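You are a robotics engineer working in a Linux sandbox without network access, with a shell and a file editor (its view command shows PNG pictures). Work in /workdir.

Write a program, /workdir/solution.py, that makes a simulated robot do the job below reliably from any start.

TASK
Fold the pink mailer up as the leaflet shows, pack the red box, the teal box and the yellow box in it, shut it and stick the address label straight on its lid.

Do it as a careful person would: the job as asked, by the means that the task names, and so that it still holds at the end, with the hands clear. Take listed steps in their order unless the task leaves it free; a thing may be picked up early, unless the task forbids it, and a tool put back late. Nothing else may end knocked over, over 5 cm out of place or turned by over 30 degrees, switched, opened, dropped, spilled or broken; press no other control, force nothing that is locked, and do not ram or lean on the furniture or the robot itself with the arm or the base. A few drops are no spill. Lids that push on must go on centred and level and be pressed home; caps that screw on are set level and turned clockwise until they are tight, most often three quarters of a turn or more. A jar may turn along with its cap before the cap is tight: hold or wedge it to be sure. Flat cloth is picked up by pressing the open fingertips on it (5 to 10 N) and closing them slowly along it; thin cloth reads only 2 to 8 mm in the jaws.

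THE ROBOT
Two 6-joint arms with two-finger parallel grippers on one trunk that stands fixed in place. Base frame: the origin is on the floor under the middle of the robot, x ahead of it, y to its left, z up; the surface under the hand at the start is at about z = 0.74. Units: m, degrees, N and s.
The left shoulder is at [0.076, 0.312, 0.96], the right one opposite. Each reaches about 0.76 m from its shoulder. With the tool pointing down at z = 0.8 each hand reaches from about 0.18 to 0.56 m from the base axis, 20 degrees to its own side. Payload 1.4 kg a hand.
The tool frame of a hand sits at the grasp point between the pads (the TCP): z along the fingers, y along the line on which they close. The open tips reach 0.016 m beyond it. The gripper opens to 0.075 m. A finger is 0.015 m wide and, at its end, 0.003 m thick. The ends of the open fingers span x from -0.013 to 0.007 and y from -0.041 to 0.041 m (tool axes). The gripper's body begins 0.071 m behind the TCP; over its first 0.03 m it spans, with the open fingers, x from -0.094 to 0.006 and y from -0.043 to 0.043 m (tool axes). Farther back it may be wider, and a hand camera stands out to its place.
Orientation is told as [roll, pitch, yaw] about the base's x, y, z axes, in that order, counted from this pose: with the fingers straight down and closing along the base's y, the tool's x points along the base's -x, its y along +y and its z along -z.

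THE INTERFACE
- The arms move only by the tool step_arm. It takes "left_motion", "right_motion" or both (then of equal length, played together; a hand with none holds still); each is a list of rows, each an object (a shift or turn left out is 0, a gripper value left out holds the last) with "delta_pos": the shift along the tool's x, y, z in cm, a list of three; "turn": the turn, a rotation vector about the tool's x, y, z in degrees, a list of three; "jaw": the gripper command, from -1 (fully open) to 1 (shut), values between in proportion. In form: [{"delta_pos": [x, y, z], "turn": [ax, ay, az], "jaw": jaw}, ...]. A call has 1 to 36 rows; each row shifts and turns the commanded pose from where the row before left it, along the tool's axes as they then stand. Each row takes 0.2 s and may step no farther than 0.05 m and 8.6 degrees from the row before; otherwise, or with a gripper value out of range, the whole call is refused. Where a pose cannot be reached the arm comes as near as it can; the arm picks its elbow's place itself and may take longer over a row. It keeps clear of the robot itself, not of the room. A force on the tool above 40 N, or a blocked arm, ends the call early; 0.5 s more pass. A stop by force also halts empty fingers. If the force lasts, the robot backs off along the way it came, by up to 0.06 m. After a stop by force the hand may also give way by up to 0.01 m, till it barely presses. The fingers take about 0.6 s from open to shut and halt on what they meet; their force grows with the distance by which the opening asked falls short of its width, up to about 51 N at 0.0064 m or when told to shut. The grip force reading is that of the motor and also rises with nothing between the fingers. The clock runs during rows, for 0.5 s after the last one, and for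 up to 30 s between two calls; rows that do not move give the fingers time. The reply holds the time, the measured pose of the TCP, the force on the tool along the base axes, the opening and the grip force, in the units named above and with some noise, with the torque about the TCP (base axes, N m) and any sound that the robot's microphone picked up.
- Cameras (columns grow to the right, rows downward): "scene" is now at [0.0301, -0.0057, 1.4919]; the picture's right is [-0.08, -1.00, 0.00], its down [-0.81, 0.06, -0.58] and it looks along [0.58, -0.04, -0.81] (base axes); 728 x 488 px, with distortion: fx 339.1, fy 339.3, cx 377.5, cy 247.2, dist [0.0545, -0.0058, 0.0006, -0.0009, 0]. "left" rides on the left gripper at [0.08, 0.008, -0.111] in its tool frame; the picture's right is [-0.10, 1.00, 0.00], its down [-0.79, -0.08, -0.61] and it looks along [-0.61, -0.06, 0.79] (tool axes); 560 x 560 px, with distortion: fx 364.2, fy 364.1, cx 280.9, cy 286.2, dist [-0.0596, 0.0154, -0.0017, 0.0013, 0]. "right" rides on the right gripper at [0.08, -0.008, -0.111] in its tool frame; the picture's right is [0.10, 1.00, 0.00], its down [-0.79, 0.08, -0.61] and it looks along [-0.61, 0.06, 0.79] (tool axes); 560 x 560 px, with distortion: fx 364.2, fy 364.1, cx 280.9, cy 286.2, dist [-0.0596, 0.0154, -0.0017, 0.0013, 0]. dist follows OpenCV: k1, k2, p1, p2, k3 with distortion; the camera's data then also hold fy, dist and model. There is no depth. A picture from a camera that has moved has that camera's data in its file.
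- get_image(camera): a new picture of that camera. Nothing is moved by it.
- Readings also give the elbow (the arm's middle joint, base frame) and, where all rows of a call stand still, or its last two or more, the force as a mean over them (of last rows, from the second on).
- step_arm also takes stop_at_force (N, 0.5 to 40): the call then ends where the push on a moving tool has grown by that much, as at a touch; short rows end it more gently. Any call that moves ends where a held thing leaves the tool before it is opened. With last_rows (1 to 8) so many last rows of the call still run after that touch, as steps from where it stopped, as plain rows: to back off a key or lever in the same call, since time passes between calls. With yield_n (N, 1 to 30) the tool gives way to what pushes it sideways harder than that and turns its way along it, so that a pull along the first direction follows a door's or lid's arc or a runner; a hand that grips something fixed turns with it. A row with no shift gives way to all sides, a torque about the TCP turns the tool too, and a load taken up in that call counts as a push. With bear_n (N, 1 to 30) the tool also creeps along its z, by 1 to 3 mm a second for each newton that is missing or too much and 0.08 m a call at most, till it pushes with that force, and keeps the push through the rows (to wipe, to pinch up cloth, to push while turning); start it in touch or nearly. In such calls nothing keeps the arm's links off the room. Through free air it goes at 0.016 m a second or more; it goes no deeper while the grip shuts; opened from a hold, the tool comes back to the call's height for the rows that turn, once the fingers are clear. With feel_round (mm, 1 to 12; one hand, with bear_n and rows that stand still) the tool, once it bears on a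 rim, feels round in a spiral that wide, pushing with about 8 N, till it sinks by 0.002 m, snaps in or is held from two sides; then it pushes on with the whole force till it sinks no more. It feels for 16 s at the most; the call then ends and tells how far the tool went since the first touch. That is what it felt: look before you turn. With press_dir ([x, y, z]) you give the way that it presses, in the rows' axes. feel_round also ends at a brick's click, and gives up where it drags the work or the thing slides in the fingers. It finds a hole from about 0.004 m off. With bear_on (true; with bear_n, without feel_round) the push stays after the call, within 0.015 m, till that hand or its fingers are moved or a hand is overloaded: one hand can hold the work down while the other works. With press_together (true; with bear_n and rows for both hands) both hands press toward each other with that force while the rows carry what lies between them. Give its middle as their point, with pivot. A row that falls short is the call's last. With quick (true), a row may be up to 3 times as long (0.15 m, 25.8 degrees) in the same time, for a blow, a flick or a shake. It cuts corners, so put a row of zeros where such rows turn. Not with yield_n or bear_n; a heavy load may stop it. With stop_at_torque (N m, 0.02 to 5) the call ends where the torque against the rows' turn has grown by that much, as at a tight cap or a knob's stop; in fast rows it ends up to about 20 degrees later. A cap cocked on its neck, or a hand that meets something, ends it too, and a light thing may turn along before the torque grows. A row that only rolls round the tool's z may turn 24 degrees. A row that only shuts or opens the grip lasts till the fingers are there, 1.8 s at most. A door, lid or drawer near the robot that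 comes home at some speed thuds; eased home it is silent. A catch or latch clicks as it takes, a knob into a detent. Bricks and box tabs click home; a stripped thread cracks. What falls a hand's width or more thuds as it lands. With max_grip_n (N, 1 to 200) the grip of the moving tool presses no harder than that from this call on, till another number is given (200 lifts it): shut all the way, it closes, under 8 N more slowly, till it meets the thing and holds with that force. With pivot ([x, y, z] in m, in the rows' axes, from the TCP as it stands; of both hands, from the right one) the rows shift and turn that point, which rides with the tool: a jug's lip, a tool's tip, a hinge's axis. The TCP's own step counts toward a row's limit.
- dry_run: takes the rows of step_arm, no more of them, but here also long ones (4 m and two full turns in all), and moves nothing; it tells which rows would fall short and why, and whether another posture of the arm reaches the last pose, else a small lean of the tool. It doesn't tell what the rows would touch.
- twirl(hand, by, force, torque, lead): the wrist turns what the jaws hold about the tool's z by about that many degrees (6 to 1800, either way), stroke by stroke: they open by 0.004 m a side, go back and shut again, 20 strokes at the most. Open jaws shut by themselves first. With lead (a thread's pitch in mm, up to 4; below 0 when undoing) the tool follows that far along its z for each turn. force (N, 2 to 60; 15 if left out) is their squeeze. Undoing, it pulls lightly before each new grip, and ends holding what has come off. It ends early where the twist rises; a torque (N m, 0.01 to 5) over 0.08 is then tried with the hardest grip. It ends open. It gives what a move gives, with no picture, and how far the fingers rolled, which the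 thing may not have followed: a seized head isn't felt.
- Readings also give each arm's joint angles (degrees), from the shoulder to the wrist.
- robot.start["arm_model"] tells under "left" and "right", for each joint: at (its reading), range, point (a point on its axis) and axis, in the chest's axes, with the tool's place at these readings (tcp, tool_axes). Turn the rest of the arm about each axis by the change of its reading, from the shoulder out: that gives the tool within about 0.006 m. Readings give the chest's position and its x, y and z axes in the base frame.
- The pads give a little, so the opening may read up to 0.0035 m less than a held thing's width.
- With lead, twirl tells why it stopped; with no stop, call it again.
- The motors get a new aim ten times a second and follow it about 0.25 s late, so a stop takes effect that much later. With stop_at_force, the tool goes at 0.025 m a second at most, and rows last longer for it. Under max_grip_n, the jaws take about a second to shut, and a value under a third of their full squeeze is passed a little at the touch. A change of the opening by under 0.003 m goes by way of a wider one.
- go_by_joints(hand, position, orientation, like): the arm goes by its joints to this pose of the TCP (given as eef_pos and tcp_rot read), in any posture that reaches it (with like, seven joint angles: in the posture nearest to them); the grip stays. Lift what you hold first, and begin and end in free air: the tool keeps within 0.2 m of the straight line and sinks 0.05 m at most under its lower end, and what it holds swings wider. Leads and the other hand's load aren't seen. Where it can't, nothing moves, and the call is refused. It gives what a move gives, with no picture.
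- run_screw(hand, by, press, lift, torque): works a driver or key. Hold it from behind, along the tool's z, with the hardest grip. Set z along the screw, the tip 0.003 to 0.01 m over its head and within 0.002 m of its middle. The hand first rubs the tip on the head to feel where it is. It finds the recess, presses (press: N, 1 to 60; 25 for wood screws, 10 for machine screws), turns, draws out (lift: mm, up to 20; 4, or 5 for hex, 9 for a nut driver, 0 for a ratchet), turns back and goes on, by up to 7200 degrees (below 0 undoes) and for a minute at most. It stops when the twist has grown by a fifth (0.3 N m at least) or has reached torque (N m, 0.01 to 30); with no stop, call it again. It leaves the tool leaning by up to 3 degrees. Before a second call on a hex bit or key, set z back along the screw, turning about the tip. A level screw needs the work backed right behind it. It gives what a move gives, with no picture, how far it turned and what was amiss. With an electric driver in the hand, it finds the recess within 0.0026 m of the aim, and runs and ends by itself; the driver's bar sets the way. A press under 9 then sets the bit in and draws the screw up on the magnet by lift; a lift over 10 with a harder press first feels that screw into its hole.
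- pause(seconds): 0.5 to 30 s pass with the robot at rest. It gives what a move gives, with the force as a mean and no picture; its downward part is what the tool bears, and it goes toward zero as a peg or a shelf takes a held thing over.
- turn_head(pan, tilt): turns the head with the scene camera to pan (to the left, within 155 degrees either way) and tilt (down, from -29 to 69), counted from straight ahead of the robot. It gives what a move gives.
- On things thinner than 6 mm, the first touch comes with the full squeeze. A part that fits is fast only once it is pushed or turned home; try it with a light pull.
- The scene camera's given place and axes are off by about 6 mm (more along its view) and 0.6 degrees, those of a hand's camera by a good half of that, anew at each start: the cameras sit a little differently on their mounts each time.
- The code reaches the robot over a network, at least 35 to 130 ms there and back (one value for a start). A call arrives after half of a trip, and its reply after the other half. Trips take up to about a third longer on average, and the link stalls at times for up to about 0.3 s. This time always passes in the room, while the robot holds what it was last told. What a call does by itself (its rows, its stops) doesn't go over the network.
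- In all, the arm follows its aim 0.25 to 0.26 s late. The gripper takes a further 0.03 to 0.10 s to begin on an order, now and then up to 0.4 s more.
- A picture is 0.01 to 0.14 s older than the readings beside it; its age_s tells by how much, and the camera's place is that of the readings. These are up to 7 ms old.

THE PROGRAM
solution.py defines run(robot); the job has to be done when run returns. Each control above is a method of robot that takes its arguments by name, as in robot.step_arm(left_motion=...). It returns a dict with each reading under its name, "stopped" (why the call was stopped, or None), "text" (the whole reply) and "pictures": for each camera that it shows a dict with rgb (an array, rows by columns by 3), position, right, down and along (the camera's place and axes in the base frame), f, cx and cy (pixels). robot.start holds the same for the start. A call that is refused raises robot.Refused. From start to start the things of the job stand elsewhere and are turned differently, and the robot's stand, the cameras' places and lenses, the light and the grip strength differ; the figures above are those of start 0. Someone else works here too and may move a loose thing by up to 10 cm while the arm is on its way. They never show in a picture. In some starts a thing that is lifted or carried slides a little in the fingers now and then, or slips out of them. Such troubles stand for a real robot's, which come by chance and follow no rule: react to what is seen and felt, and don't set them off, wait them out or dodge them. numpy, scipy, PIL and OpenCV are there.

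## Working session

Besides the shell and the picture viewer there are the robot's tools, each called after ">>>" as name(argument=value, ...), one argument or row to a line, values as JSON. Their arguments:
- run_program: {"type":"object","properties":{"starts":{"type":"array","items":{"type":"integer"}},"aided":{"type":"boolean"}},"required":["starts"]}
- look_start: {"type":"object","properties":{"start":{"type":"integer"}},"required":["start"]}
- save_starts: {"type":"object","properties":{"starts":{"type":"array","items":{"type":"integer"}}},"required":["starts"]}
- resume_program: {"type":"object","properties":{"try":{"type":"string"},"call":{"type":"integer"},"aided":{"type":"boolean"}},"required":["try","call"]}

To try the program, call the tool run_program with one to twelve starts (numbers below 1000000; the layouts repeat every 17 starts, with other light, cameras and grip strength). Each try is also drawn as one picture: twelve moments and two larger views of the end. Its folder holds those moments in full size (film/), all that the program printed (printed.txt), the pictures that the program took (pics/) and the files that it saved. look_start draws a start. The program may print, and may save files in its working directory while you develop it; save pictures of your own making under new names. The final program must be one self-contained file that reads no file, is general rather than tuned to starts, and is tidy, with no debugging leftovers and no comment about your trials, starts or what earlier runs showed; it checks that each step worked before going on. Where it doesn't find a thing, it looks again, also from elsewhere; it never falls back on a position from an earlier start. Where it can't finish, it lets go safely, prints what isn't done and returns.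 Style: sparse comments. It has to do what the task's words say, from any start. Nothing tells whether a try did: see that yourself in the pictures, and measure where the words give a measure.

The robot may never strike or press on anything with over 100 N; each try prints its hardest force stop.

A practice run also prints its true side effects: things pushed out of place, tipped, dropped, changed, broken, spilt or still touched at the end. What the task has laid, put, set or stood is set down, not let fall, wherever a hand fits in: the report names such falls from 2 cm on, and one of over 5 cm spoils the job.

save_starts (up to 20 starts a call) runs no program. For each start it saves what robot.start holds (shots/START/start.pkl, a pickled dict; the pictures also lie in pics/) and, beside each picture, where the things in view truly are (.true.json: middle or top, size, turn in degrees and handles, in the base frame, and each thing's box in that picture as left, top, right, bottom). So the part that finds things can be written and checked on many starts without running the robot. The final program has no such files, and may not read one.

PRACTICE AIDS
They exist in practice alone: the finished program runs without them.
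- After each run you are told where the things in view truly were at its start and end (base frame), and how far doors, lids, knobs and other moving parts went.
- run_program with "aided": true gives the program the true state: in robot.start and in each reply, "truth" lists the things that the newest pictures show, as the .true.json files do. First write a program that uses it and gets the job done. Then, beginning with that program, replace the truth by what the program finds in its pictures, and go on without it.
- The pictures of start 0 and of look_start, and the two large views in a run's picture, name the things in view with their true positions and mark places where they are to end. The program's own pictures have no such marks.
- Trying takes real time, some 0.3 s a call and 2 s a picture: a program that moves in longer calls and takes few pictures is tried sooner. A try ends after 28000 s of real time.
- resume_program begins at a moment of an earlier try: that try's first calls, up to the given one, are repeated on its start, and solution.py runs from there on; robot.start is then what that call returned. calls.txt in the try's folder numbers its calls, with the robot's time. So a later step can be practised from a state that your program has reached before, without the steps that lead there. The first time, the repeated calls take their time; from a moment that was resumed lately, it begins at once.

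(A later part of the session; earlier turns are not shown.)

```bash
cd /workdir && cat src/f_plan.py src/g_move.py
```

```text
class Table:
    """What stands round the mailer: the table's near edge, and the distance to low, middling and tall things."""

    def __init__(self, near, things):
        self.near = near
        things = [*things, (0.125, GRID[..., 0] < 0.17)]
        self.maps = [(height, cv2.distanceTransform((~mask).astype(np.uint8), cv2.DIST_L2, 5) * CELL) for height, mask in things]

    def clearance(self, P, skip=0):
        i, j = (np.clip((P[..., k] - GRID[0, 0, k]) / CELL + 0.5, 0, GRID.shape[k] - 1).astype(int) for k in (0, 1))
        return np.min([np.maximum(away[i, j], P[..., 2] - TABLE - height) for height, away in self.maps[skip:]], 0)


def morph(mask, how, size):
    return cv2.morphologyEx(mask.astype(np.uint8), how, np.ones((size, size), np.uint8)) > 0


def survey(view, state):
    """Coloured things are low, dark ones middling, and printed ones at the back of the table tall."""
    uv = view.project(GRID)
    mailer = morph(view.fill(outlines(state)), cv2.MORPH_DILATE, 13).astype(np.uint8)
    seen = view.open_at(uv) & (view.sample(mailer, uv) == 0)
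    colour = cv2.GaussianBlur(view.sample(view.log, uv), (0, 0), 0.7) - table_colour(view)
    r, g, b = np.moveaxis(colour, -1, 0)
    x = GRID[..., 0]
    strip = (x[:, 0] > 0.15) & (x[:, 0] < 0.33), abs(GRID[0, :, 1] + 0.1) < 0.3
    step = np.where(seen[2:] & seen[:-2], g[2:] - g[:-2], 0)[strip[0][1:-1]][:, strip[1]]
    edges = np.flatnonzero((step > 0.15).mean(1) > 0.2)
    near = x[strip[0], 0][edges.max()] if len(edges) else 0.19
    seen &= x > near + 0.012
    low = morph(seen & ((np.ptp(colour, axis=-1) > 0.24) | (r + b - 2 * g > 0.13) & (g < -0.5)), cv2.MORPH_OPEN, 3)
    low = morph(low, cv2.MORPH_CLOSE, 7)
    dark = morph(seen & (g < -0.62) & ~low, cv2.MORPH_OPEN, 5)
    lines = view.sample(cv2.morphologyEx(view.log[..., 1], cv2.MORPH_BLACKHAT, np.ones((5, 5), np.uint8)), uv) > 0.07
    lines = morph(lines & seen & (x > 0.6) & ~morph(low | dark, cv2.MORPH_DILATE, 9), cv2.MORPH_CLOSE, 15)
    return Table(near, [(0.04, low), (0.08, dark), (0.3, morph(morph(lines, cv2.MORPH_OPEN, 3), cv2.MORPH_DILATE, 7))])


PLACES = corners(np.arange(0.29, 0.48, 0.015), np.arange(-0.32, 0.13, 0.02), np.arange(-120, 121, 10))
HULL = np.vstack([corners((-0.094, -0.045, 0.007), (-0.045, 0, 0.045), (-0.06, -0.1)), corners((-0.028, 0.007), (-0.01, 0.01), (-0.01,)),
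                  rod([0.087, 0, -0.12], [-0.044, 0, -0.17], 0.025)[np.r_[0:6, 14:20]]]) - TIP


def place_of(state):
    return np.array([state['x'], state['y'], state['a']])


def spread(P, places):
    """Points of the mailer's frame at each of the places (x, y, a)."""
    Q = Rot.from_euler('z', places[:, 2:], degrees=True).as_matrix()
    return P @ Q.transpose(0, 2, 1) + (places * [1, 1, 0])[:, None], Q


def standing(rig, places):
    """The mm to spare round the mailer at these places."""
    P = spread(rim({**rig.mailer, **HOME})[0][::3], places)[0]
    base = spread(corners((-0.056, 0.056), (-0.09, 0.09), (0,)), places)[0]
    return np.minimum(rig.table.clearance(P).min(1), base[..., 0].min(1) - rig.table.near + 0.01) * 1000


class Way:
    """A path for one hand, whose margin to the arm's limits and to things nearby can be weighed."""

    def __init__(self, frame, points):
        self.frame, self.points, self.arm = frame, points, frame.arm
        self.tips, self.axes = [], []
        for p, R, *_ in frame.path(points, HOME):
            self.tips.append(p)
            self.axes.append(self.axes[-1] if R is None else R)
        self.tips, self.axes = np.array(self.tips), np.array(self.axes)
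        self.wrists = self.tips - self.axes @ (WRIST + TIP)

    def margin(self, places, skip=0):
        table = self.frame.rig.table
        tips, Q = spread(self.tips, places)
        hull = spread((HULL @ self.axes.transpose(0, 2, 1) + self.tips[:, None]).reshape(-1, 3), places)[0]
        ledge = np.where(tips[..., 2] < TABLE + 0.003, tips[..., 0] - table.near - 0.02, 1).min(1)
        free = np.min([table.clearance(hull, skip).min(1), table.clearance(tips, skip).min(1) - 0.02, ledge], 0)
        return np.minimum(self.arm.room(tips, Q[:, None] @ self.axes).min(1), free * 700)


def margins(job, places):
    """job: ways for the working hand, then (if any) for the holding hand. Gives the margin of each pair at each place."""
    work = np.array([way.margin(places) for way in job[0]]).T[:, :, None]
    if len(job) == 1:
        return work
    score = np.minimum(work, np.array([way.margin(places) for way in job[1]]).T[:, None])
    left = unit(90 - places[:, 2])
    for (i, a), (j, b) in product(enumerate(job[0]), enumerate(job[1])):
        apart = (a.wrists[:, None] - b.wrists).reshape(-1, 3)
        crossed = (left @ apart.T * a.arm.side).min(1) + 0.05
        score[:, i, j] = np.minimum(score[:, i, j], np.minimum(norm(apart).min() - 0.14, crossed) * 500) if a.arm is not b.arm else -99
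    return score


def slide(rig, goal, count=24):
    """Places from here to the goal, the middle of the mailer's bounds moving along the clearest of some arcs."""
    start, t = place_of(rig.mailer), np.linspace(0, 1, count + 1)[:, None]
    a = start[2] + wrap(goal[2] - start[2]) * t
    turned = spread(rim({**rig.mailer, **HOME})[0], np.c_[0 * t, 0 * t, a])[0]
    middle = (turned.max(1) + turned.min(1))[:, :2] / 2
    line = (start[:2] + middle[0]) * (1 - t) + (goal[:2] + middle[-1]) * t - middle
    arcs = [np.c_[line + 4 * t * (1 - t) * bow, a] for bow in sorted(product((-0.03, 0, 0.03), repeat=2), key=norm)]
    spare = [np.minimum(standing(rig, path)[2:], 12).min() for path in arcs]
    return arcs[np.argmax(spare)], max(spare)


def best_place(rig, jobs, reached=None):
    """A place that suits the first job and, as far as may be, those after it. `reached` rates the way there."""
    places = PLACES[standing(rig, PLACES) > 8]
    if not len(places):
        raise Trouble('there is no room to work on the mailer')
    score = np.minimum(margins(jobs[0], places).max((1, 2)), 14)
    places, score = places[score > score.max() - 4], score[score > score.max() - 4]
    for job in jobs[1:]:
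        score = score + 0.4 * np.clip(margins(job, places).max((1, 2)), 0, 12)
    off = places - place_of(rig.mailer)
    score = score + 0.1 * np.minimum(standing(rig, places), 25) - 20 * norm(off[:, :2]) - abs(wrap(off[:, 2])) / 12
    ranked = np.argsort(-score)[:12]
    paths = [slide(rig, places[k]) for k in ranked]
    return places[ranked[np.argmax([score[k] + min(spare, 6, reached(path) if reached else 6) for k, (path, spare) in zip(ranked, paths)])]]


BALLS = np.array([(-2, 0, -6, 8), (-10, 0, -26, 19), (-22, 0, -48, 30), (-20, 0, -90, 46), (-66, 0, -90, 46), (-44, 0, -150, 40),
                  (-44, 0, -200, 45), (-44, 0, -256, 45), (87, 0, -136, 24), (30, 0, -140, 16)]) / 1000


def balls(tips, axes):
    return BALLS[:, :3] @ np.swapaxes(axes, -1, -2) + tips[..., None, :]


def route(rig, arm, goal, R, width):
    """The shortest of some paths for the tip that keeps the hand clear of the mailer, the things and the other hand."""
    other = rig.other(arm)
    arm.point = other.point = TIP
    start, R0 = arm.aim()
    card, by = cKDTree(surface(rig.mailer)), turn_of(R0.T @ R)
    rolls = solve(arm.side, np.array([start, goal]), np.array([R0, R]))[0][:, 5]
    if abs(by[2] + arm.side * (rolls[1] - rolls[0])) > 180:
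        by = by * (1 - 360 / norm(by))
    radii = BALLS[:, 3] + np.r_[max(width / 2, arm.load + 0.005), width / 2, width / 2, np.zeros(len(BALLS) - 3)]
    middle = np.array([rig.mailer['x'], rig.mailer['y'], TABLE])
    up = lambda p, z: np.array([*p[:2], max(p[2], TABLE + z)])
    vias = [[]] + [[up(start, z), up(goal, z)] for z in (0.09, 0.15, 0.2, 0.27)]
    for via in (middle + r * unit(a) + z * Z for a in range(0, 360, 30) for r, z in ((0.14, 0.12), (0.23, 0.15))):
        vias += [[via], [up(start, 0.11), via, up(goal, 0.11)]]
    best = (np.inf,)
    for via in vias:
        points = np.array([start, *via, goal])
        s = np.r_[0, np.cumsum(norm(np.diff(points, axis=0)) + 1e-4)]
        if s[-1] > best[0]:
            continue
        t = np.linspace(0, s[-1], 30)
        tips = np.array([np.interp(t, s, p) for p in points.T]).T
        axes = R0 @ Rot.from_rotvec(t[:, None] / s[-1] * by, degrees=True).as_matrix()
        C = balls(tips, axes)
        apart = (norm(C[:, :, None] - balls(*other.aim())) - BALLS[:, 3]).min(2)
        free = (np.min([card.query(C)[0], rig.table.clearance(C), C[..., 2] - TABLE, apart - 0.015], 0) - radii).min(1)
        need = np.minimum(0.025, np.minimum(free[0] + 0.25 * t, free[-1] + 0.25 * t[::-1]))
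        cost = s[-1] + 40 * (need - free).max() + 0.05 * max(0, 3 - arm.room(tips, axes)[1:-1].min())
        if cost < best[0]:
            best = (cost, points, s, (need - free).max())
    _, points, s, lack = best
    if lack > 0.01: note('!! route', arm.name, lack * 1000)
    stops = np.union1d(s[1:], [s[-1] / 2] if norm(by) > 150 else [])
    return [(np.array([np.interp(k, s, p) for p in points.T]), R0 @ turn(by, k / s[-1])) for k in stops]


def travel(rig, goals):
    """goals: arm -> (place of the tip, axes, opening), the last two None if they stay."""
    paths = {}
    for arm, (p, R, opening, *_) in goals.items():
        opening = arm.opening if opening is None else opening
        first, *rest = route(rig, arm, p, arm.aim()[1] if R is None else R, max(opening, arm.width))
        paths[arm] = [(*first, opening, 0 * Z), *rest]
    rig.move(paths, speed=0.2, spin=38, free=True)


def park(rig, *arms):
    homes = {rig.left: (np.array([0.23, 0.33, 0.96]), tool(0), None), rig.right: (np.array([0.2, -0.47, 0.96]), tool(-25), None)}
    goals = {arm: homes[arm] for arm in arms if norm(arm.aim()[0] - homes[arm][0]) > 0.02}
    if goals:
        travel(rig, goals)


FREE = (0, 0, 0)


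def estimate(view, state, free, near):
    free = {**{name: 3 for name in ('back', 'lid', 'flap') if state.get(name)}, **free}
    if near:
        return Fit(view, state, {**FLAT, **free}, (0.001, 0.2))
    best = None
    for wide in (False, True):
        if wide:
            state = locate(view, state, state['a'] + np.arange(-60, 61, 5), 0.2)
            free = {**free, **({'back': 10} if state.get('back') else {})}
        for _ in range(2):
            fit = Fit(view, unfold(view, state, free), {**FLAT, **{k: min(d, 6) for k, d in free.items()}}, (0.0005, 0.05), (10, 6, 4, 4))
            state = {**state, **{k: fit.state[k] for k in FLAT}}
            best = fit if best is None or fit.share > best.share else best
            if best.share > 0.88:
                return best
    return best


def look(rig, arm=None, **free):
    """Updates the mailer's place and the creases named in `free`; tells whether the picture agreed."""
    view = rig.view(arm)
    fit = estimate(view, rig.mailer, free, arm)
    note('   look', rig.nview, np.array([(fit.state[k] - rig.mailer[k]) * (1000 if k in 'xy' else 1) for k in 'xya']), *[f'{short(k)}{fit.state.get(k, 0):.0f}' for k in fit.keys[3:]], fit.count, fit.share)
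    if fit.share < (0.55 if arm else 0.7) or fit.count < (25 if arm else 80):
        return False
    rig.mailer = fit.state
    if not arm:
        rig.table = survey(view, rig.mailer)
    return True


def unmoved(rig, arm, **free):
    """A last look, with the hand's camera or else the head's: is the mailer still where the hand is heading?"""
    before = place_of(rig.mailer)
    seen = look(rig, arm, **free) or look(rig, **free)
    off = place_of(rig.mailer) - before
    return seen and norm(off[:2]) < 0.015 and abs(wrap(off[2])) < 8


def overlook(rig, **free):
    park(rig, *rig.arms)
    if not look(rig, **free) and not look(rig, **free):
        raise Trouble('the mailer is out of sight or out of shape')


def reaching(arm, tip):
    """A hand that leans towards its shoulder as far as it must to get there."""
    out = tip - shoulder(arm.side)
    lean = -unit(bearing(out)) * np.interp(norm(out[:2]), [0.3, 0.42, 0.5, 0.58, 0.65], [0, 8, 18, 33, 48])
    return tool(np.clip(bearing(out), -25, 25), *lean[:2])


SPOTS = np.array([(u, v, 0) for u in (-25, 25) for v in (-185, -122, -60, 0, 60, 122, 185)]
                 + [(u, v, 0) for u in (-86, 87, 145, 200, 254) for v in (-50, 0, 50)]) / 1000


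def drag(rig, path):
    """Slides the flat blank under two fingertips, as far along the path as one hold reaches."""
    P = spread(SPOTS + TABLE * Z, path)[0]
    R = [np.array([[reaching(arm, p) for p in row] for row in P]) for arm in rig.arms]
    far = [norm((P - shoulder(arm.side))[..., :2]) for arm in rig.arms]
    firm = (P[..., 0] > max(0.26, rig.table.near + 0.03)) & (rig.table.clearance(P + 0.06 * Z) > 0.024)
    ok = [(arm.room(P, axes) > 6) & firm & (r < 0.56) for arm, axes, r in zip(rig.arms, R, far)]
    wrists = [P - axes @ (WRIST + TIP) for axes in R]
    apart, span = wrists[0][:, :, None] - wrists[1][:, None], norm(SPOTS[:, None] - SPOTS)
    good = np.cumprod(ok[0][:, :, None] & ok[1][:, None] & (norm(apart) > 0.18) & (apart[..., 1] > 0.1) & (span > 0.135), axis=0)
    strain = (good * (np.maximum(far[0] - 0.44, 0)[:, :, None] + np.maximum(far[1] - 0.44, 0)[:, None])).max(0)
    pair = np.unravel_index(np.argmax(good.sum(0) * np.minimum(span, 0.36) - 5 * strain), span.shape)
    n = good[:, pair[0], pair[1]].sum()
    note('drag', SPOTS[pair[0]] * 1000, SPOTS[pair[1]] * 1000, n)
    if n < 2:
        raise Trouble('the hands cannot slide the blank')
    tracks = {arm: (P[:n, i], axes[:n, i]) for arm, axes, i in zip(rig.arms, R, pair)}
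    rig.move({arm: [(p[0] + 0.08 * Z, axes[0], SHUT), (p[0] + 0.012 * Z,)] for arm, (p, axes) in tracks.items()}, free=True)
    rig.move({arm: [(p[0],), (None, None, None, -5 * Z)] for arm, (p, axes) in tracks.items()}, speed=0.05)
    every = int(np.clip(0.025 / max(norm(np.diff(p, axis=0)).max() for p, axes in tracks.values()), 1, n - 1))
    paths = {}
    for arm, (p, axes) in tracks.items():
        way = np.gradient(p, axis=0)
        push = 3 * way / (norm(way)[:, None] + 1e-6) - 5 * Z
        paths[arm] = [(None, None, None, push[0])] + [(p[k], axes[k], None, push[k]) for k in (*range(every, n - 1, every), n - 1)]
    rig.move(paths, speed=0.2, tag='dragged')
    rig.move({arm: [(None, None, None, -2 * Z), (arm.pose()[0] + 0.07 * Z, None, None, 0 * Z)] for arm in rig.arms})
    rig.mailer.update(zip('xya', path[n - 1]))


def lead(m, point, path):
    """Moves the mailer along the path with the hand that holds it at this point."""
    poses = [m.path([point], dict(zip('xya', place)))[0] for place in path]
    every = max(1, int(1 / max(norm(poses[1][0] - poses[0][0]) / 0.025, abs(path[1, 2] - path[0, 2]) / 6, 0.1)))
    m.rig.move({m.arm: poses[every:-1:every] + poses[-1:]}, tag='led')
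    m.rig.mailer.update(zip('xya', path[-1]))


def carry(rig, path):
    """Grips the standing front wall and leads the mailer along the path, as far as one grip reaches."""
    ways = [Way(Frame(rig, arm, -58, v, 0, flip), [(0, 0, 100, (90, 0, lean), 0.05), (0, 0, 32)])
            for arm in rig.arms for flip in (1, -1) for v in (-45, 45) for lean in (-25, 0, 15, 30)]
    spare = np.minimum.accumulate(np.array([way.margin(path) for way in ways]), axis=1)
    counts = (spare > 4).sum(1)
    k = np.argmax([n + min(row[n - 1], 15) / 20 - abs(way.points[0][3][2]) / 200 for n, row, way in zip(counts, spare, ways)])
    m, (above, low), n = ways[k].frame, ways[k].points, counts[k]
    note('carry', m.arm.name, m.at * 1000, m.flip, above, n)
    if n < 3:
        raise Trouble('no hand can take the mailer by its front wall')
    m.reach(above)
    if not look(rig, m.arm):
        return
    m.go((0, 0, 70), low, speed=0.08, free=True)
    m.go((*low, None, SHUT), wait=2)
    lead(m, (0, 0, 34, above[3]), (path + np.linspace(place_of(rig.mailer) - path[0], 0, len(path)))[:n])
    m.go((*low, None, 0.04), low, low, (0, 0, 100))


def arrange(rig, *jobs):
    """Brings the mailer to where the first job can be done, and gives the best ways of doing it."""
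    goal = None
    for attempt in range(7):
        here = place_of(rig.mailer)
        score = margins(jobs[0], here[None])[0]
        there = goal is not None and norm(goal[:2] - here[:2]) < 0.012 and abs(wrap(goal[2] - here[2])) < 4
        if score.max() > (9 if attempt < 3 else 4) or there and score.max() > 0:
            best = np.unravel_index(np.argmax(np.minimum(score, 15) + score / 100), score.shape)
            note('   ways', best, score.max())
            return [ways[k] for ways, k in zip(jobs[0], best)]
        goal = best_place(rig, jobs)
        note('goal', goal * [1000, 1000, 1], score.max(), margins(jobs[0], goal[None]).max(), slide(rig, goal)[1])
        park(rig, *rig.arms)
        (carry if rig.mailer.get('front', 0) > 60 else drag)(rig, slide(rig, goal)[0])
        overlook(rig)
    raise Trouble('the mailer could not be brought within reach')
```

```bash
cd /workdir && cat src/h_fold.py src/i_side.py
```

```text
def arc(radius, deg):
    return np.array([radius * np.cos(np.radians(deg)), 0, radius * np.sin(np.radians(deg))])


def ways(rig, creases, points, arms=None):
    return [Way(Frame(rig, arm, *crease, flip), points) for crease in creases for arm in arms or rig.arms for flip in (1, -1)]


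def holds(rig, spots, hands):
    return [Way(Frame(rig, arm), [(*spot, 0, hand)]) for arm in rig.arms for spot in spots for hand in hands]


def press(way, force):
    x, y, _, hand = way.points[0]
    way.frame.reach((x, y, 90, hand, SHUT))
    way.frame.go((x, y, 12), free=True)
    way.frame.go((x, y, 0), (x, y, 0, None, None, (0, 0, -force)), speed=0.05, tag='press')


def release(way):
    x, y = way.points[0][:2]
    way.frame.go((x, y, 0, None, None, FREE), (x, y, 100), free=True)


def insist(m, point, push, done, most, least=2):
    """Pushes harder and harder at a point until done(tip) holds."""
    for force in np.arange(least, most + 1, 2):
        m.go((*point, None, None, tuple(np.multiply(push, force))), tag='insist')
        if done(m.tip()):
            return True
    return False


EDGES = {'front': (61.5, [(-56, v, 180) for v in (-45, 45)]), 'flap': (56.2, [(227.3, v, 0) for v in (-35, 35)])}


def pinch_job(rig, name):
    length, creases = EDGES[name]
    return [ways(rig, creases, [(length - 35, 0, 0, (90, 0, 0)), (length + 3, 0, 0), (length - 42, 0, 20, (90, -36, 0))])]


def pinch(m, name):
    """One fingertip bears on the card by the crease, the other grips the free edge and is rolled up with it."""
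    rig, arm, length = m.rig, m.arm, EDGES[name][0]
    x = length - 34.5
    m.reach((x, 0, 40, (90, 1.5, 0), OPEN))
    if not look(rig, arm, **{name: 5}):
        return False
    m.go((x, 0, 20), (x, 0, 9), speed=0.05, free=True)
    m.go((x, 0, -1), (x, 0, -1, None, None, (0, 0, -24)), speed=0.04)
    m.go((x, 0, -1, None, length / 1000 - 0.01), wait=3, max_grip_n=20, tag='squeeze')
    inner = TIP + Y * m.flip * arm.width / 2
    m.go((m.tip()[0] - arm.width * 500, 0, 0, (90, -36, 0), None, (0, 0, -19)), spin=40, max_grip_n=12, point=inner, tag='rolled')
    held = arm.width > length / 1000 - 0.004
    x, _, z = m.local(arm.aim()[0] + arm.aim()[1] @ (TIP - arm.point))
    m.go((x, 0, z, None, arm.width, FREE), (x + 10, 0, z + 12, None, OPEN))
    m.go((x + 15, 0, 60, (90, -10, 0), OPEN), max_grip_n=200, free=True, tag='left it')
    if held:
        rig.mailer[name] = 15
    return held


def raise_edge(rig, name, *later):
    for attempt in range(8):
        way, = arrange(rig, pinch_job(rig, name), *later)
        park(rig, rig.other(way.arm))
        if pinch(way.frame, name):
            return
        if attempt % 2:
            overlook(rig)
    raise Trouble(f'the {name} panel could not be raised')


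def front_job(rig):
    sweep = [(76, 0, 5, (90, 18, 0)), (56, 0, 5), *[arc(60, a) - (5, 0, 12) for a in (30, 50)], *[arc(48, a) for a in (70, 95, 120, 140, 158)]]
    return [ways(rig, [(-56, v, 180) for v in (-40, 40)], sweep),
            holds(rig, [(32, v) for v in (-55, 55)], [(h, x, y) for h in (90, -90) for x, y in ((22, 0), (12, 20), (12, -20), (0, 30), (0, -30))])]


def front_wall(rig):
    raise_edge(rig, 'front', front_job(rig))
    work, hold = arrange(rig, front_job(rig))
    m, (start, *sweep) = work.frame, work.points
    m.reach((76, 0, 60, start[3], SHUT))
    press(hold, 12)
    look(rig, m.arm, front=8)
    m.go(start, speed=0.08, free=True)
    for p in sweep:
        m.go(p, speed=0.08, tag='sweep')
    insist(m, sweep[-1], (-0.3, 0, -1), lambda p: bearing(p[::2] - [0, 2]) > 152, 7)
    m.go((-40, 0, 45, None, None, FREE), (10, 0, 78), (50, 0, 90), tag='back')
    release(hold)
    rig.mailer.update({'front': 87, 'Lfront ear': -20, 'Rfront ear': -20})
    overlook(rig, **{side + 'front ear': 6 for side in 'LR'})


SCOOP = [(224, 0, 10, (90, 25, 0), 0.036), (193, 0, 11), (185, 0, 50), (166, 0, 97, (90, 25, 0, 22))]
LIFT = [(deg, (90, lean, 0, 22)) for deg, lean in ((30, 25), (48, 22), (66, 15), (85, 5), (104, -4))]
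BEHIND = [(190, 0, 175, (90, 25, 0, 22), SHUT), (212, 0, 125), (205, 0, 60, (90, 30, 0)), (180, 0, 14, (90, 33, 0)), (135, 0, 12), (60, 0, 32), arc(48, 68)]
OVER = [(*arc(48, 85), (90, 30, 0)), arc(48, 100), (*arc(48, 118), (90, 20, 0)), arc(48, 143), arc(48, 166)]


def back_job(rig):
    return [ways(rig, [(56, v, 0) for v in (-40, 0, 40)], SCOOP + [(*arc(208, deg), hand) for deg, hand in LIFT] + BEHIND + OVER),
            holds(rig, [(-5, v) for v in (-55, 55)], [(h, x, y) for h in (90, -90) for x, y in ((-20, 0), (-19, 20), (-19, -20))])]


def tuck_flap(rig):
    raise_edge(rig, 'flap', back_job(rig))


def back_wall(rig):
    """Scoops up the flap, pulls lid and back wall upright by it, then pushes the wall over from behind."""
    work, hold = arrange(rig, back_job(rig))
    m, (start, *scoop) = work.frame, SCOOP
    m.reach((start[0], 0, 60, *start[3:]))
    press(hold, 11)
    look(rig, m.arm, flap=8)
    m.go(start, speed=0.08, free=True)
    m.go(*scoop, speed=0.08, tag='scoop')
    m.go((176, 0, 91, None, SHUT), wait=3, tag='grip')
    for deg, hand in LIFT:
        m.go((*arc(norm(m.tip()[::2]), deg), hand, None, tuple(arc(2, deg))), speed=0.1)
    radius = norm(m.tip()[::2])
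    m.go((*arc(radius, 85), (90, 8, 0, 22), None, FREE), (*arc(radius, 68), (90, 20, 0, 22)))
    m.go((*arc(radius, 68), None, 0.03), arc(radius + 50, 62), tag='off')
    rig.mailer.update(back=40, lid=2, flap=4)
    look(rig, back=10, lid=10, flap=10)
    m.go(*BEHIND[:4], free=True, tag='behind')
    m.go(*BEHIND[4:], speed=0.08, tag='up')
    m.go(*[(*p, None, None)[:5] + (push,) for p, push in zip(OVER, ((-1, 0, 0), (-1.5, 0, -0.5), (-2, 0, -1), (-3, 0, -4)))], speed=0.08, tag='up')
    x, y = hold.points[0][:2]
    hold.frame.go((x, y, 3, None, None, FREE), (x - 30, y, 75), (x - 140, y, 110), tag='gone')
    m.go((*arc(48, 160), None, None, (-1, 0, -8)), speed=0.08)
    insist(m, OVER[-1], (-0.1, 0, -1), lambda p: p[2] < 13, 20, 8)
    m.go((*arc(48, 160), None, None, (0, 0, -2)), (*arc(48, 140), None, None, FREE), arc(50, 115), (*arc(52, 85), (90, 30, 0)), arc(60, 50), (90, 0, 50), (120, 0, 140), tag='back')
    rig.mailer.update(back=80, lid=-5, flap=1)
    overlook(rig, back=10, lid=6, flap=6, **{side + 'back ear': 10 for side in 'LR'})


def pushing(points, force):
    """Adds a push along the way to each of the points."""
    way = np.gradient([p[:3] for p in points], axis=0)
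    return [(*p, None, None)[:5] + (tuple(force * d / norm(d)),) for p, d in zip(points, way)]


def rolled(point, deg):
    """A point of the mailer when that is rolled onto the far edge of its base."""
    x, y, z, hand, *rest = point
    return (*(turn(X, deg) @ [x, y + 91, z] - 91 * Y), (hand[0], hand[1], hand[2] - deg), *rest)


def inner_finger(x, y, z, hand, opening):
    return (*([x, y, z] + tool(*hand) @ Y * opening * 500), hand, opening)


ROLL = 20
GRIP = (-58, -55, 32)
UPRIGHT = (27, 89, 32, (0, -40, 10))
BACK_EAR = [(105, 165, 60, (0, 0, 40)), (95, 126, 16), (67, 130, 22, (0, -15, 40)), (42, 127, 32, (0, -25, 40)), (25, 110, 30, (15, -30, 40)),
            (19, 86, 23, (30, -30, 40)), (24, 66, 15, (45, -30, 40)), (38, 54, 7, (60, -30, 30))]
FRONT_EAR = [(-116, 112, 85, (0, 0, 20)), (-114, 112, 36), (-78, 122, 36), (-52, 122, 36, (0, -10, 20)), (-29, 110, 34),
             (-20, 93, 34, (0, -15, 20)), (-21, 74, 34), (-35, 57, 34, (10, -10, 10))]
SIDE = [(inner_finger(-16, y, z, (0, -18, lean), opening), roll) for y, z, lean, opening, roll in (
    (245, 20, 40, 0, ROLL), (240, -28, 40, 0, ROLL), (205, -28, 40, 0, ROLL), (202, 3, 40, 0, ROLL), (190, 32, 40, 0, ROLL), (157, 73, 40, 0, ROLL),
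    (118, 94, 30, 0.02, ROLL / 2), (70, 92, 20, 0.07, 0), (52, 66, 18, 0.07, 0), (56, 47, 14, 0.055, 0), (63, 30, 6, 0.036, 0), (71, 8, 0, 0.026, 0))]


def side_job(rig, side, points, roll=0):
    frames = [Frame(rig, arm, flip=side) for arm in rig.arms]
    hands = [(heading, 0, lean) for heading in (90, -90) for lean in (-20, -5)]
    return [[Way(m, points) for m in frames],
            [Way(m, [(*GRIP[:2], 100, hand, 0.05), (*GRIP, hand), rolled((*GRIP, hand), roll)]) for m in frames for hand in hands]]


def ears_job(rig, side):
    return side_job(rig, side, BACK_EAR + FRONT_EAR)


def wall_job(rig, side):
    return side_job(rig, side, [rolled(*p) for p in SIDE] + [UPRIGHT], ROLL)


def take(hold):
    m, (above, low) = hold.frame, hold.points[:2]
    m.reach(above)
    look(m.rig, m.arm)
    m.go((*low[:2], 70), low, speed=0.08, free=True)
    m.go((*low, SHUT), wait=3, tag='take')


def let_go(hold):
    above, low = hold.points[:2]
    hold.frame.go((*low, 0.04, FREE), low, low, above)


def straighten(m):
    """Pulls the back wall upright by its ear."""
    state = m.rig.mailer
    low = spot(state, SIDES[m.flip] + 'back ear', 88, 118 * m.flip) * [1, m.flip, 1]
    hand = (0, 50 - state['back'], 10)
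    m.reach((*low - tool(*hand) @ Z * 65, hand, 0.04))
    m.go(low, speed=0.08, free=True)
    m.go((*low, None, SHUT), wait=3, tag='ear')
    m.go((*UPRIGHT, None, (0, 0, -1)), speed=0.04, spin=15, tag='upright')
    m.go((*UPRIGHT, 0.04, FREE), UPRIGHT, UPRIGHT, UPRIGHT[:3] - tool(*UPRIGHT[3]) @ Z * 70, tag='off')
    state['back'] = 88


def ears(rig, side):
    work, hold = arrange(rig, ears_job(rig, side), wall_job(rig, side))
    m, name = work.frame, SIDES[side]
    take(hold)
    m.reach((*BACK_EAR[0], SHUT))
    look(rig, m.arm)
    m.go(BACK_EAR[1], speed=0.08, free=True)
    m.go(*pushing(BACK_EAR[2:], 1), speed=0.08, tag='ear')
    m.go(*[(x, y, 9, hand, None, FREE) for x, y, _, hand in BACK_EAR[-2:3:-1]], (28, 122, 12), (15, 150, 85), speed=0.08, tag='back')
    m.go(FRONT_EAR[0], free=True)
    m.go(FRONT_EAR[1], speed=0.08, free=True)
    m.go(*pushing(FRONT_EAR[2:], 1), speed=0.08, tag='ear')
    m.go((*FRONT_EAR[-2], None, None, FREE), (*FRONT_EAR[-3], None), (-28, 118, 36), (-28, 125, 100), speed=0.08, tag='back')
    rig.mailer.update({name + 'back ear': 78, name + 'front ear': 78})
    let_go(hold)
    overlook(rig, back=6, **{name + 'back ear': 15, name + 'front ear': 15})


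def squeeze(m):
    for opening in (0.013, 0.008, SHUT, 0.008):
        m.go((-16, 88, 9, None, opening, FREE), wait=2, tag='sq')
    m.go((-16, 88, 9, None, 0.025), (-16, 88, 9), (-16, 88, 85), tag='off')


def seat(m):
    """Presses on the top of a double wall till both its tabs have clicked."""
    before = m.rig.clicks
    m.reach((0, 87, 85, (-60, -8, 0), SHUT))
    look(m.rig, m.arm)
    m.go((0, 87, 68), speed=0.05, free=True)
    for force in (10, 16, 22):
        m.go((0, 87, 63, None, None, (0, 0, -force)), speed=0.04, wait=1, tag='top')
        if m.rig.clicks >= before + 2:
            break
    m.go((0, 87, 64, None, None, FREE), (-10, 87, 100))
    return m.rig.clicks - before


def side_wall(rig, side):
    work, hold = arrange(rig, wall_job(rig, side))
    m, name, held = work.frame, SIDES[side], hold.points[1]
    take(hold)
    if rig.mailer['back'] < 85:
        straighten(m)
    m.reach((*work.points[0][:2], 160, *work.points[0][3:]))
    look(rig, m.arm)
    hold.frame.go(rolled(held, ROLL), speed=0.05, spin=20, tag='rolled')
    m.go(*work.points[:2], free=True)
    for p, (_, roll) in zip(pushing(work.points[2:-1], 0.5), SIDE[2:]):
        rig.move({m.arm: m.path([p]), hold.arm: hold.frame.path([rolled(held, roll)])}, speed=0.08, tag='side' if p[2] < 50 else None)
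    squeeze(m)
    rig.mailer.update({name + part: 90 for part in ('outer', 'top', 'inner', 'back ear', 'front ear')})
    let_go(hold)
    park(rig, hold.arm)
    seat(m)
    overlook(rig, back=6)
```

```bash
cd /workdir && cat src/j_pack.py; ./mk 065
```

```text
GOODS = {'teal': np.array([0.05, 0.05, 0.02]), 'yellow': np.array([0.055, 0.045, 0.018]), 'red': np.array([0.1, 0.04, 0.018])}
BOARD, FLOOR = 0.01, 0.0016


def blobs(view, mask, least):
    """The outlines of a mask's larger parts: each filled, and as points where nothing hides it."""
    mask = morph(morph(mask & (view.hidden == 0), cv2.MORPH_OPEN, 3), cv2.MORPH_CLOSE, 5)
    near = cv2.dilate(cv2.copyMakeBorder(view.hidden[1:-1, 1:-1], 1, 1, 1, 1, cv2.BORDER_CONSTANT, value=255), np.ones((5, 5), np.uint8))
    found = cv2.findContours(mask.astype(np.uint8), cv2.RETR_EXTERNAL, cv2.CHAIN_APPROX_NONE)[0]
    for line in sorted(found, key=cv2.contourArea, reverse=True)[:6]:
        edge = line[near[line[:, 0, 1], line[:, 0, 0]] == 0, 0]
        if cv2.contourArea(line) > least and len(edge) > 20:
            yield cv2.drawContours(np.zeros_like(near), [line], 0, 1, -1) > 0, edge[::1 + len(edge) // 120].astype(float)


def outside(points, P):
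    n = (np.roll(P, -1, 0) - P)[:, ::-1] * [1, -1]
    return dot(points[:, None] - P, n / (norm(n)[:, None] + 1e-9)).max(1)


def fit_cuboid(view, blob, size, pose, start, firm=0.02):
    """Fits the values for pose(values) to a blob that holds a box's top and any part of its shaded sides.
    Gives how well they agree, how much of the top is in view, and the values."""
    region, edge = blob

    def hulls(x):
        centre, R = pose(x)
        uv = view.project(corners(*np.outer(size, [-0.5, 0.5])) @ R.T + centre)
        return [P[cv2.convexHull(P.astype(np.float32), returnPoints=False)[:, 0]] for P in (uv[1::2], uv)]

    def miss(x):
        top, whole = (outside(edge, P) + 0.7 for P in hulls(x))
        return np.r_[np.minimum(top, 0) + np.maximum(whole, 0) + 0.03 * whole, firm * (x - start)]
    x = least_squares(miss, start, loss='soft_l1', max_nfev=20).x
    top, whole = (cv2.fillConvexPoly(np.zeros_like(view.hidden), np.round(P * 8).astype(np.int32), 1, shift=3) > 0 for P in hulls(x))
    seen = top & (view.hidden == 0)
    return (seen & region).sum() / (1 + (seen | region & ~whole).sum()), seen.sum() / (1 + cv2.contourArea(hulls(x)[0].astype(np.float32))), x


def tinted(view, name):
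    r, g, b = np.moveaxis(view.log - view.white, -1, 0)
    return {'teal': (r - g < -0.1) & (b - g > -0.2), 'yellow': (b - g < -0.3) & (r - g < 0.38), 'red': (r - g > 0.45) & (abs(b - g) < 0.25),
            'board': (g < np.percentile(g, 90) - 0.5) & (r - g < 0.3) & (b - g > 0.3 * (r - g) - 0.01)}[name]


def see_box(view, name):
    """The place of a box that lies flat, or None. Cloths have the same colours, so off the board the fit must be better."""
    size, best, board = GOODS[name], (0.7, None), tinted(view, 'board')
    for blob in blobs(view, tinted(view, name), 120):
        ring = morph(blob[0], cv2.MORPH_DILATE, 13) & ~morph(blob[0], cv2.MORPH_DILATE, 5) & (view.hidden == 0)
        level = BOARD if board[ring].sum() > 0.3 * ring.sum() else 0
        z = TABLE + level + size[2] / 2
        centre = view.onto(np.argwhere(blob[0]).mean(0)[::-1], z)[0]
        area = blob[0].sum() * (norm(centre - view.p) / view.K[0, 0]) ** 2 / size[0] / size[1]
        if norm(centre - shoulder(1)) > 0.78 or not 0.2 < area < 2.5:
            continue
        for a in range(0, 180, 30):
            share, seen, x = fit_cuboid(view, blob, size, lambda x: (centre + x * [0.001, 0.001, 0], turn(Z, x[2])), np.r_[0, 0, a])
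            if seen > (0.5 if level else 0.9) and share + 5 * level > best[0]:
                best = (share + 5 * level, dict(zip('xya', (*centre[:2] + x[:2] / 1000, x[2])), level=level))
    return best[1]


def vantages(rig, arm):
    """Pictures of the table: from the head, with the head turned, then from above with a hand."""
    park(rig, *rig.arms)
    yield rig.view()
    rig.call('turn_head', pan=25 * arm.side, tilt=60)
    view = rig.view()
    rig.call('turn_head', pan=0, tilt=60)
    yield view
    for x, y in ((0.3, 0.27), (0.42, 0.27), (0.36, 0.05)):
        travel(rig, {arm: (np.array([x, arm.side * 0.1 + y * arm.side - 0.1, 0.97]), tool(0, nod=15), OPEN)})
        yield rig.view(arm)


def find(rig, arm, see, what):
    for view in vantages(rig, arm):
        found = see(view)
        if found:
            return found
    raise Trouble(f'the {what} was not found')


# for each box: the place of the middle of its back face in the mailer, and the hands that may put it there
SLOTS = {'teal': ((57, -37), [(0, 0, 7, 40)]), 'yellow': ((57, 28), [(0, 0, 0, 40)]),
         'red': ((-3, 0), [(heading, 4, 0, nod) for heading in (90, -90) for nod in (0, 15, 30)])}


def bite(hand, z=0):
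    """From a box's foot to the fingertips."""
    return unit(hand[0]) * hand[3] / 8 + Z * (z + 9 - hand[3] / 20)


def slot_ways(rig, name):
    (u, v), hands = SLOTS[name]
    return [Way(Frame(rig, rig.left, u, v), [(*bite(hand, 85) - 24 * X, hand), tuple(bite(hand) - 24 * X)]) for hand in hands]


def pack_job(rig, name):
    return [slot_ways(rig, name)]


def grips(rig, name, box):
    """Margin, frame at the box, width and way into the mailer for each possible grip, the best first."""
    out, arm, here = [], rig.left, place_of(rig.mailer)[None]
    for way, turned in product(slot_ways(rig, name), (0, 90, 180, 270)):
        hand = way.points[0][3]
        width = GOODS[name][int((hand[0] + turned) % 180 == 0)]
        m = Frame(rig, arm, way=turned, thing=box)
        pick = Way(m, [(*bite(hand, box['level'] * 1000 + z), (hand[0], 0, 0, hand[3])) for z in (60, 0)])
        if width < 0.06:
            out.append((min(pick.margin(place_of(box)[None], 1)[0], way.margin(here)[0]), pick, width, way))
    return sorted(out, key=lambda g: -min(g[0], 10) - g[0] / 50 - g[2] * 200)


def fetch(rig, name, box):
    """Hooks two fingertips behind a box that lies too far off, and draws it nearer."""
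    arm, level = rig.left, box['level'] * 1000
    out = np.array([box['x'], box['y'], 0]) - shoulder(arm.side) * [1, 1, 0]
    quarter = round(wrap(bearing(out) - box['a']) / 90)
    m, x = Frame(rig, arm, way=90 * quarter, thing=box), GOODS[name][quarter % 2] * 500
    if norm(out) < 0.48:
        raise Trouble(f'the {name} box lies where it cannot be gripped')
    m.reach((x + 22, 0, level + 60, (0, 0, 0, 42), 0.035))
    m.go((x + 22, 0, level + 9), speed=0.06, free=True)
    m.go((x + 4 - min(130, (norm(out) - 0.46) * 1000), 0, level + 9), speed=0.06)
    m.go((*m.tip() + (15, 0, 0),), (*m.tip() + (15, 0, 70),))


def pick_up(rig, name):
    """Gives the way into the mailer, once the box is in the hand."""
    arm = rig.left
    box = find(rig, arm, lambda view: see_box(view, name), name + ' box')
    margin, pick, width, way = grips(rig, name, box)[0]
    note('box', name, place_of(box) * [1000, 1000, 1], box['level'] * 1000, margin, width * 1000, pick.points[0][3])
    if margin < 2:
        return fetch(rig, name, box)
    m, (above, low) = pick.frame, pick.points
    m.reach((*above, min(OPEN, width + 0.024)))
    m.go((*low[:2], low[2] + 30), speed=0.08, free=True)
    seen = see_box(rig.view(arm), name) or see_box(rig.view(), name)
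    if seen is None or norm(place_of(seen)[:2] - place_of(box)[:2]) > 0.015:
        return m.go(above)
    note('   seen', (place_of(seen) - place_of(box)) * [1000, 1000, 1], seen['level'])
    box.update({k: (box[k] + seen[k]) / 2 for k in 'xy'})
    m.go((*low[:2], low[2] + 20), low, speed=0.06, tag='down')
    m.go((*low, SHUT), wait=3, tag='grip')
    held = abs(arm.width + 0.001 - width) < 0.004
    m.go(*[(*low, OPEN)] * (3 - 3 * held), (*low[:2], 75), speed=0.1, free=True, tag='lifted')
    return way if held and arm.width > width - 0.005 else None


def in_hand(view, arm, name, nod, size):
    """The middle of a held box, in mm from the fingertips along the tool's axes, and the nod at which it is level."""
    tip, R = arm.pose()
    usual = tool(0, nod=nod).T @ (Z * size[2] * 500 - bite((0, 0, 0, nod)))
    for blob in blobs(view, tinted(view, name), 1500):
        share, _, x = fit_cuboid(view, blob, size, lambda x: (tip + R @ (usual + (x[0], 0, x[1])) / 1000, R @ tool(0, nod=nod + x[2]).T), np.zeros(3), 0.5)
        note('   in hand', share, x)
        if share > 0.8:
            return usual + (x[0], 0, x[1]), nod + x[2]
    return usual, nod


def lay_in(rig, name, way):
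    """Sets the held box down in its place. Tells whether it is still in the hand when it gets there."""
    m, arm, above = way.frame, way.arm, way.points[0]
    size = min((GOODS[name], GOODS[name][[1, 0, 2]]), key=lambda size: abs(size[1] - arm.width - 0.001))
    hand, width, arm.load = above[3], size[1], size[0] / 2
    depth = size[hand[0] // 90 % 2] * 1000
    look(rig)
    for attempt in range(4):
        m.reach(above)
        if arm.width < width - 0.005:
            return False
        if unmoved(rig, arm):
            break
    middle, nod = in_hand(rig.view(arm), arm, name, hand[3], size)
    hand = (*hand[:3], np.clip(nod, hand[3] - (8 if hand[0] == 0 else 30), 46))
    R = tool(*hand)
    height = -(corners(*np.outer(size, [-500, 500])) @ (R @ tool(0, nod=nod).T).T)[:, 2].min()
    x, y, z = np.array([-depth / 2, 0, FLOOR * 1000 + height]) - R @ middle
    clear = -18 if hand[0] == 0 else 0
    m.go((x + clear, y, z + 75, hand), (x + clear, y, z + 26), speed=0.06, tag='in')
    m.go((x + clear, y, z + 3), (x, y, z + 2), (x, y, z, None, None, (0, 0, -2)), speed=0.04, tag='laid')
    if m.tip()[2] > z + 5:
        m.go((x, y, z), wait=5, max_grip_n=3, tag='ease')
    m.go((x, y, z, None, width + 0.005, FREE), wait=3, max_grip_n=200, tag='open')
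    m.go((x, y, 35), (x + clear, y, 100), speed=0.08, free=True, tag='out')
    return True


def packed(rig, name):
    """Whether a scene picture shows the box's colour within the mailer's rim."""
    overlook(rig)
    view = rig.view()
    Q = turn(Z, rig.mailer['a'])
    inside = view.fill([np.array([[-54, -84, 62], [58, -84, 62], [58, 84, 62], [-54, 84, 62]]) / 1000 @ Q.T + place_of(rig.mailer) * [1, 1, 0] + TABLE * Z]) > 0
    note('   packed', (morph(tinted(view, name), cv2.MORPH_OPEN, 3) & inside).sum())
    return (morph(tinted(view, name), cv2.MORPH_OPEN, 3) & inside).sum() > 150


def pack(rig, name):
    for attempt in range(5):
        arrange(rig, pack_job(rig, name), *[pack_job(rig, other) for other in GOODS])
        way = pick_up(rig, name)
        if way:
            lay_in(rig, name, way)
            rig.left.load = 0
            if packed(rig, name):
                return
    raise Trouble(f'the {name} box could not be packed')
065_start11 {'prepare': 45, 'fix': 82, 'tuck_flap': 99, 'back_wall': 138, 'ears_l': 162, 'ears_r': 178, 'side_r': 214, 'side_l': 246}
04:53:12
```

>>> resume_program(
  try="065_start11",
  call=246,
  aided=true,
)

```text
start 11: the program ran to its end; ended at 483 s after 59 calls; force stops 0; side effects: none; picture: runs/068_start11/film.png
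truly, at the start (base frame, m): pink mailer middle [0.423, 0.003, 0.741], turned -123.0 degrees; red box middle [0.363, 0.278, 0.759], turned 95.0 degrees; pink mailer inside top [0.426, 0.001, 0.742], turned -123.0 degrees; teal box middle [0.447, 0.285, 0.76], turned 95.0 degrees; yellow box middle [0.532, 0.292, 0.759], turned 95.0 degrees; address label middle [0.436, -0.399, 0.815], turned -88.0 degrees; pink mailer right front ear middle [0.289, -0.045, 0.741], turned to -0.0 degrees (shut 90.0, open 0.0); pink mailer right wall top middle [0.337, -0.127, 0.741], turned to 0.0 degrees (shut 90.0, open 0.0); pink mailer right outer wall middle [0.356, -0.099, 0.741], turned to -0.0 degrees (shut 90.0, open 0.0); pink mailer right inner wall middle [0.319, -0.154, 0.741], turned to 0.0 degrees (shut 90.0, open 0.0); pink mailer front wall middle [0.351, 0.051, 0.741], turned to 0.0 degrees (shut 90.0, open 0.0); pink mailer right back ear middle [0.432, -0.139, 0.741], turned to 0.0 degrees (shut 90.0, open 0.0); pink mailer back wall middle [0.496, -0.045, 0.741], turned to -0.0 degrees (shut 90.0, open 0.0); pink mailer left front ear middle [0.414, 0.144, 0.741], turned to -0.0 degrees (shut 90.0, open 0.0); pink mailer right lid wing middle [0.51, -0.181, 0.741], turned to 0.0 degrees (shut 90.0, open 0.0); pink mailer left outer wall middle [0.49, 0.105, 0.741], turned to -0.0 degrees (shut 90.0, open 0.0)
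truly, at the end (base frame, m): pink mailer middle [0.405, -0.034, 0.741], turned -86.0 degrees; red box middle [0.382, -0.037, 0.751], turned 92.0 degrees; pink mailer inside top [0.409, -0.034, 0.742], turned -86.0 degrees; teal box middle [0.436, -0.072, 0.752], turned 93.0 degrees; yellow box middle [0.435, -0.005, 0.751], turned 96.0 degrees; address label middle [0.436, -0.399, 0.815], turned -88.0 degrees; purple gift board middle [0.447, 0.285, 0.745], turned 95.0 degrees; label feeder middle [0.479, -0.398, 0.777], turned -88.0 degrees; pink mailer left lid wing middle [0.47, 0.076, 0.857], turned to -0.9 degrees (shut 90.0, open 0.0); pink mailer left wall top middle [0.399, 0.054, 0.803], turned to 89.1 degrees (shut 90.0, open 0.0); pink mailer left inner wall middle [0.399, 0.051, 0.773], turned to 90.2 degrees (shut 90.0, open 0.0); pink mailer front wall middle [0.346, -0.039, 0.771], turned to 83.9 degrees (shut 90.0, open 0.0); yellow polishing cloth middle [0.59, 0.477, 0.757], its own corners [[0.492, 0.499, 0.741], [0.532, 0.48, 0.742], [0.667, 0.432, 0.741], [0.653, 0.562, 0.741]], 27% lying open; pink mailer tuck flap middle [0.496, -0.028, 0.937], turned to -0.9 degrees (shut 90.0, open 0.0)
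truly, parts that move: pink mailer right front ear turns from 90 (shut) to 0 (open) degrees: -0 at the start, -0 to 89.5 on the way, 89.5 at the end; pink mailer right wall top turns from 90 (shut) to 0 (open) degrees: 0 at the start, 0 to 91.7 on the way, 91.3 at the end; pink mailer right outer wall turns from 90 (shut) to 0 (open) degrees: -0 at the start, -0 to 89.6 on the way, 89.5 at the end; pink mailer right inner wall turns from 90 (shut) to 0 (open) degrees: 0 at the start, 0 to 88.1 on the way, 88.1 at the end; pink mailer front wall turns from 90 (shut) to 0 (open) degrees: 0 at the start, 0 to 89.4 on the way, 83.9 at the end; pink mailer right back ear turns from 90 (shut) to 0 (open) degrees: 0 at the start, 0 to 89.5 on the way, 89.5 at the end; pink mailer back wall turns from 90 (shut) to 0 (open) degrees: -0 at the start, -0 to 85.9 on the way, 85.9 at the end; pink mailer left front ear turns from 90 (shut) to 0 (open) degrees: -0 at the start, -0 to 89.5 on the way, 89.5 at the end
 0, 40)
   seen [-1.9 1.6 1] 0.01
down     l c [143 323 17] d [1 1 2] w 73.1 F [0 0 2] | M406,-38,2 BW86 LIW90 LOW90 LWT89 LID-8
grip     l c [143 323 17] d [1 0 1] w 54.2 F [0 0 1] | M406,-38,2 BW86 LIW90 LOW90 LWT89 LID-8
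lifted   l c [143 324 75] d [0 0 0] w 54.2 F [1 0 -1] | M406,-38,2 BW86 LIW90 LOW90 LWT89 LID-8
   look 65 [0.1 -0.3 0] B87 LID-10 F-0 506 0.87
   look 66 [-0.7 -1.9 -0.5] B86 LID-10 F-0 72 0.97
   in hand 0.97 [0.3 2.6 1.5]
in       l c [20 28 37] d [-4 -1 1] w 54.2 F [0 -1 0] | M406,-38,2 BW86 FW89 LIW90 LOW90 LWT89 LID-8 RBE90 RIW88 ROW90 RWT92
laid     l c [38 28 11] d [-6 1 -1] w 54.2 F [-2 2 6] | M406,-38,2 BW86 FW89 LIW90 LOW90 LWT89 LID-8 RBE90 RIW88 ROW90 RWT92
open     l c [38 28 11] d [-4 -1 0] w 60.1 F [-1 0 0] | M406,-37,2 BW86 FW89 LIW90 LOW90 LWT89 LID-8 RBE90 RIW88 ROW90 RWT92
out      l c [19 28 100] d [0 0 0] w 60.1 F [1 -2 -1] | M406,-37,2 BW86 FW89 LIW90 LOW90 LWT89 LID-8 RIW88 RWT92
   look 68 [0.5 3 0.1] B87 LID-10 F-0 470 0.9
   packed 352
t[27 -39 12]178/0 y[26 27 11]179/0 r[-32 316 19]-177/0 a[17 -363 75]0/0
== yellow: call 288 t 458.2 view 69 M406,-37,2 FW89 LIW90 LOW90 LWT89
   ways (np.int64(5), np.int64(0)) 45.25
box red [360.3 276.4 -84.3] 10 27.53 40 (-90, 0, 0, 30)
   seen [0.2 5.5 180.4] 0.01
down     l c [-33 311 18] d [-1 0 0] w 63.2 F [1 0 2] | M406,-37,2 BW86 FW89 LIW90 LOW90 LWT89 LID-8
grip     l c [-33 311 18] d [-1 0 -1] w 39.1 F [0 0 0] | M406,-37,2 BW86 FW89 LIW90 LOW90 LWT89 LID-8
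lifted   l c [-34 312 75] d [0 0 0] w 39.1 F [0 -1 -2] | M406,-37,2 BW86 FW89 LIW90 LOW90 LWT89 LID-8
   look 72 [0 -0.1 -0.1] B87 LID-10 F0 465 0.95
   look 73 [0.6 -3.3 -1.6] B88 LID-11 F-0 44 0.46
   look 74 [-0.2 0.4 0.4] B87 LID-10 F-0 395 0.94
   in hand 0.18 [20.5 -10.3 28.2]
   in hand 0.11 [-2.7 26.7 -20.2]
in       l c [-23 -4 37] d [-1 0 0] w 39.1 F [0 0 1] | M406,-37,2 BW86 FW89 LIW90 LWT89 LID-8 RBE90 RIW88 ROW90 RWT92
laid     l c [-23 -4 11] d [0 -3 4] w 39.1 F [1 0 2] | M404,-36,2 BW86 FW89 LIW90 LWT89 LID-8 RBE90 RIW88 ROW90 RWT92
open     l c [-23 -4 11] d [-1 -3 2] w 45 F [-1 0 0] | M405,-34,4 BW86 FW84 LIW90 LWT89 LID-8 RBE90 RIW88 ROW90 RWT91
out      l c [-24 -5 98] d [0 0 0] w 45 F [0 0 0] | M405,-34,4 BW86 FW84 LIW90 LWT89 LID-8 RBE90 RIW88 ROW90 RWT91
   look 76 [-0.5 2.2 1.9] B87 LID-10 F-0 462 0.86
   packed 411
   look 78 [-0.1 -0.3 0] B87 LID-10 F-0 475 0.83
t[28 -40 12]179/0 y[32 27 11]-178/0 r[-23 -1 11]178/0 a[5 -366 75]-2/0
== red: call 308 t 481.8 view 78 M405,-34,4 FW84 LIW90 LWT89
```

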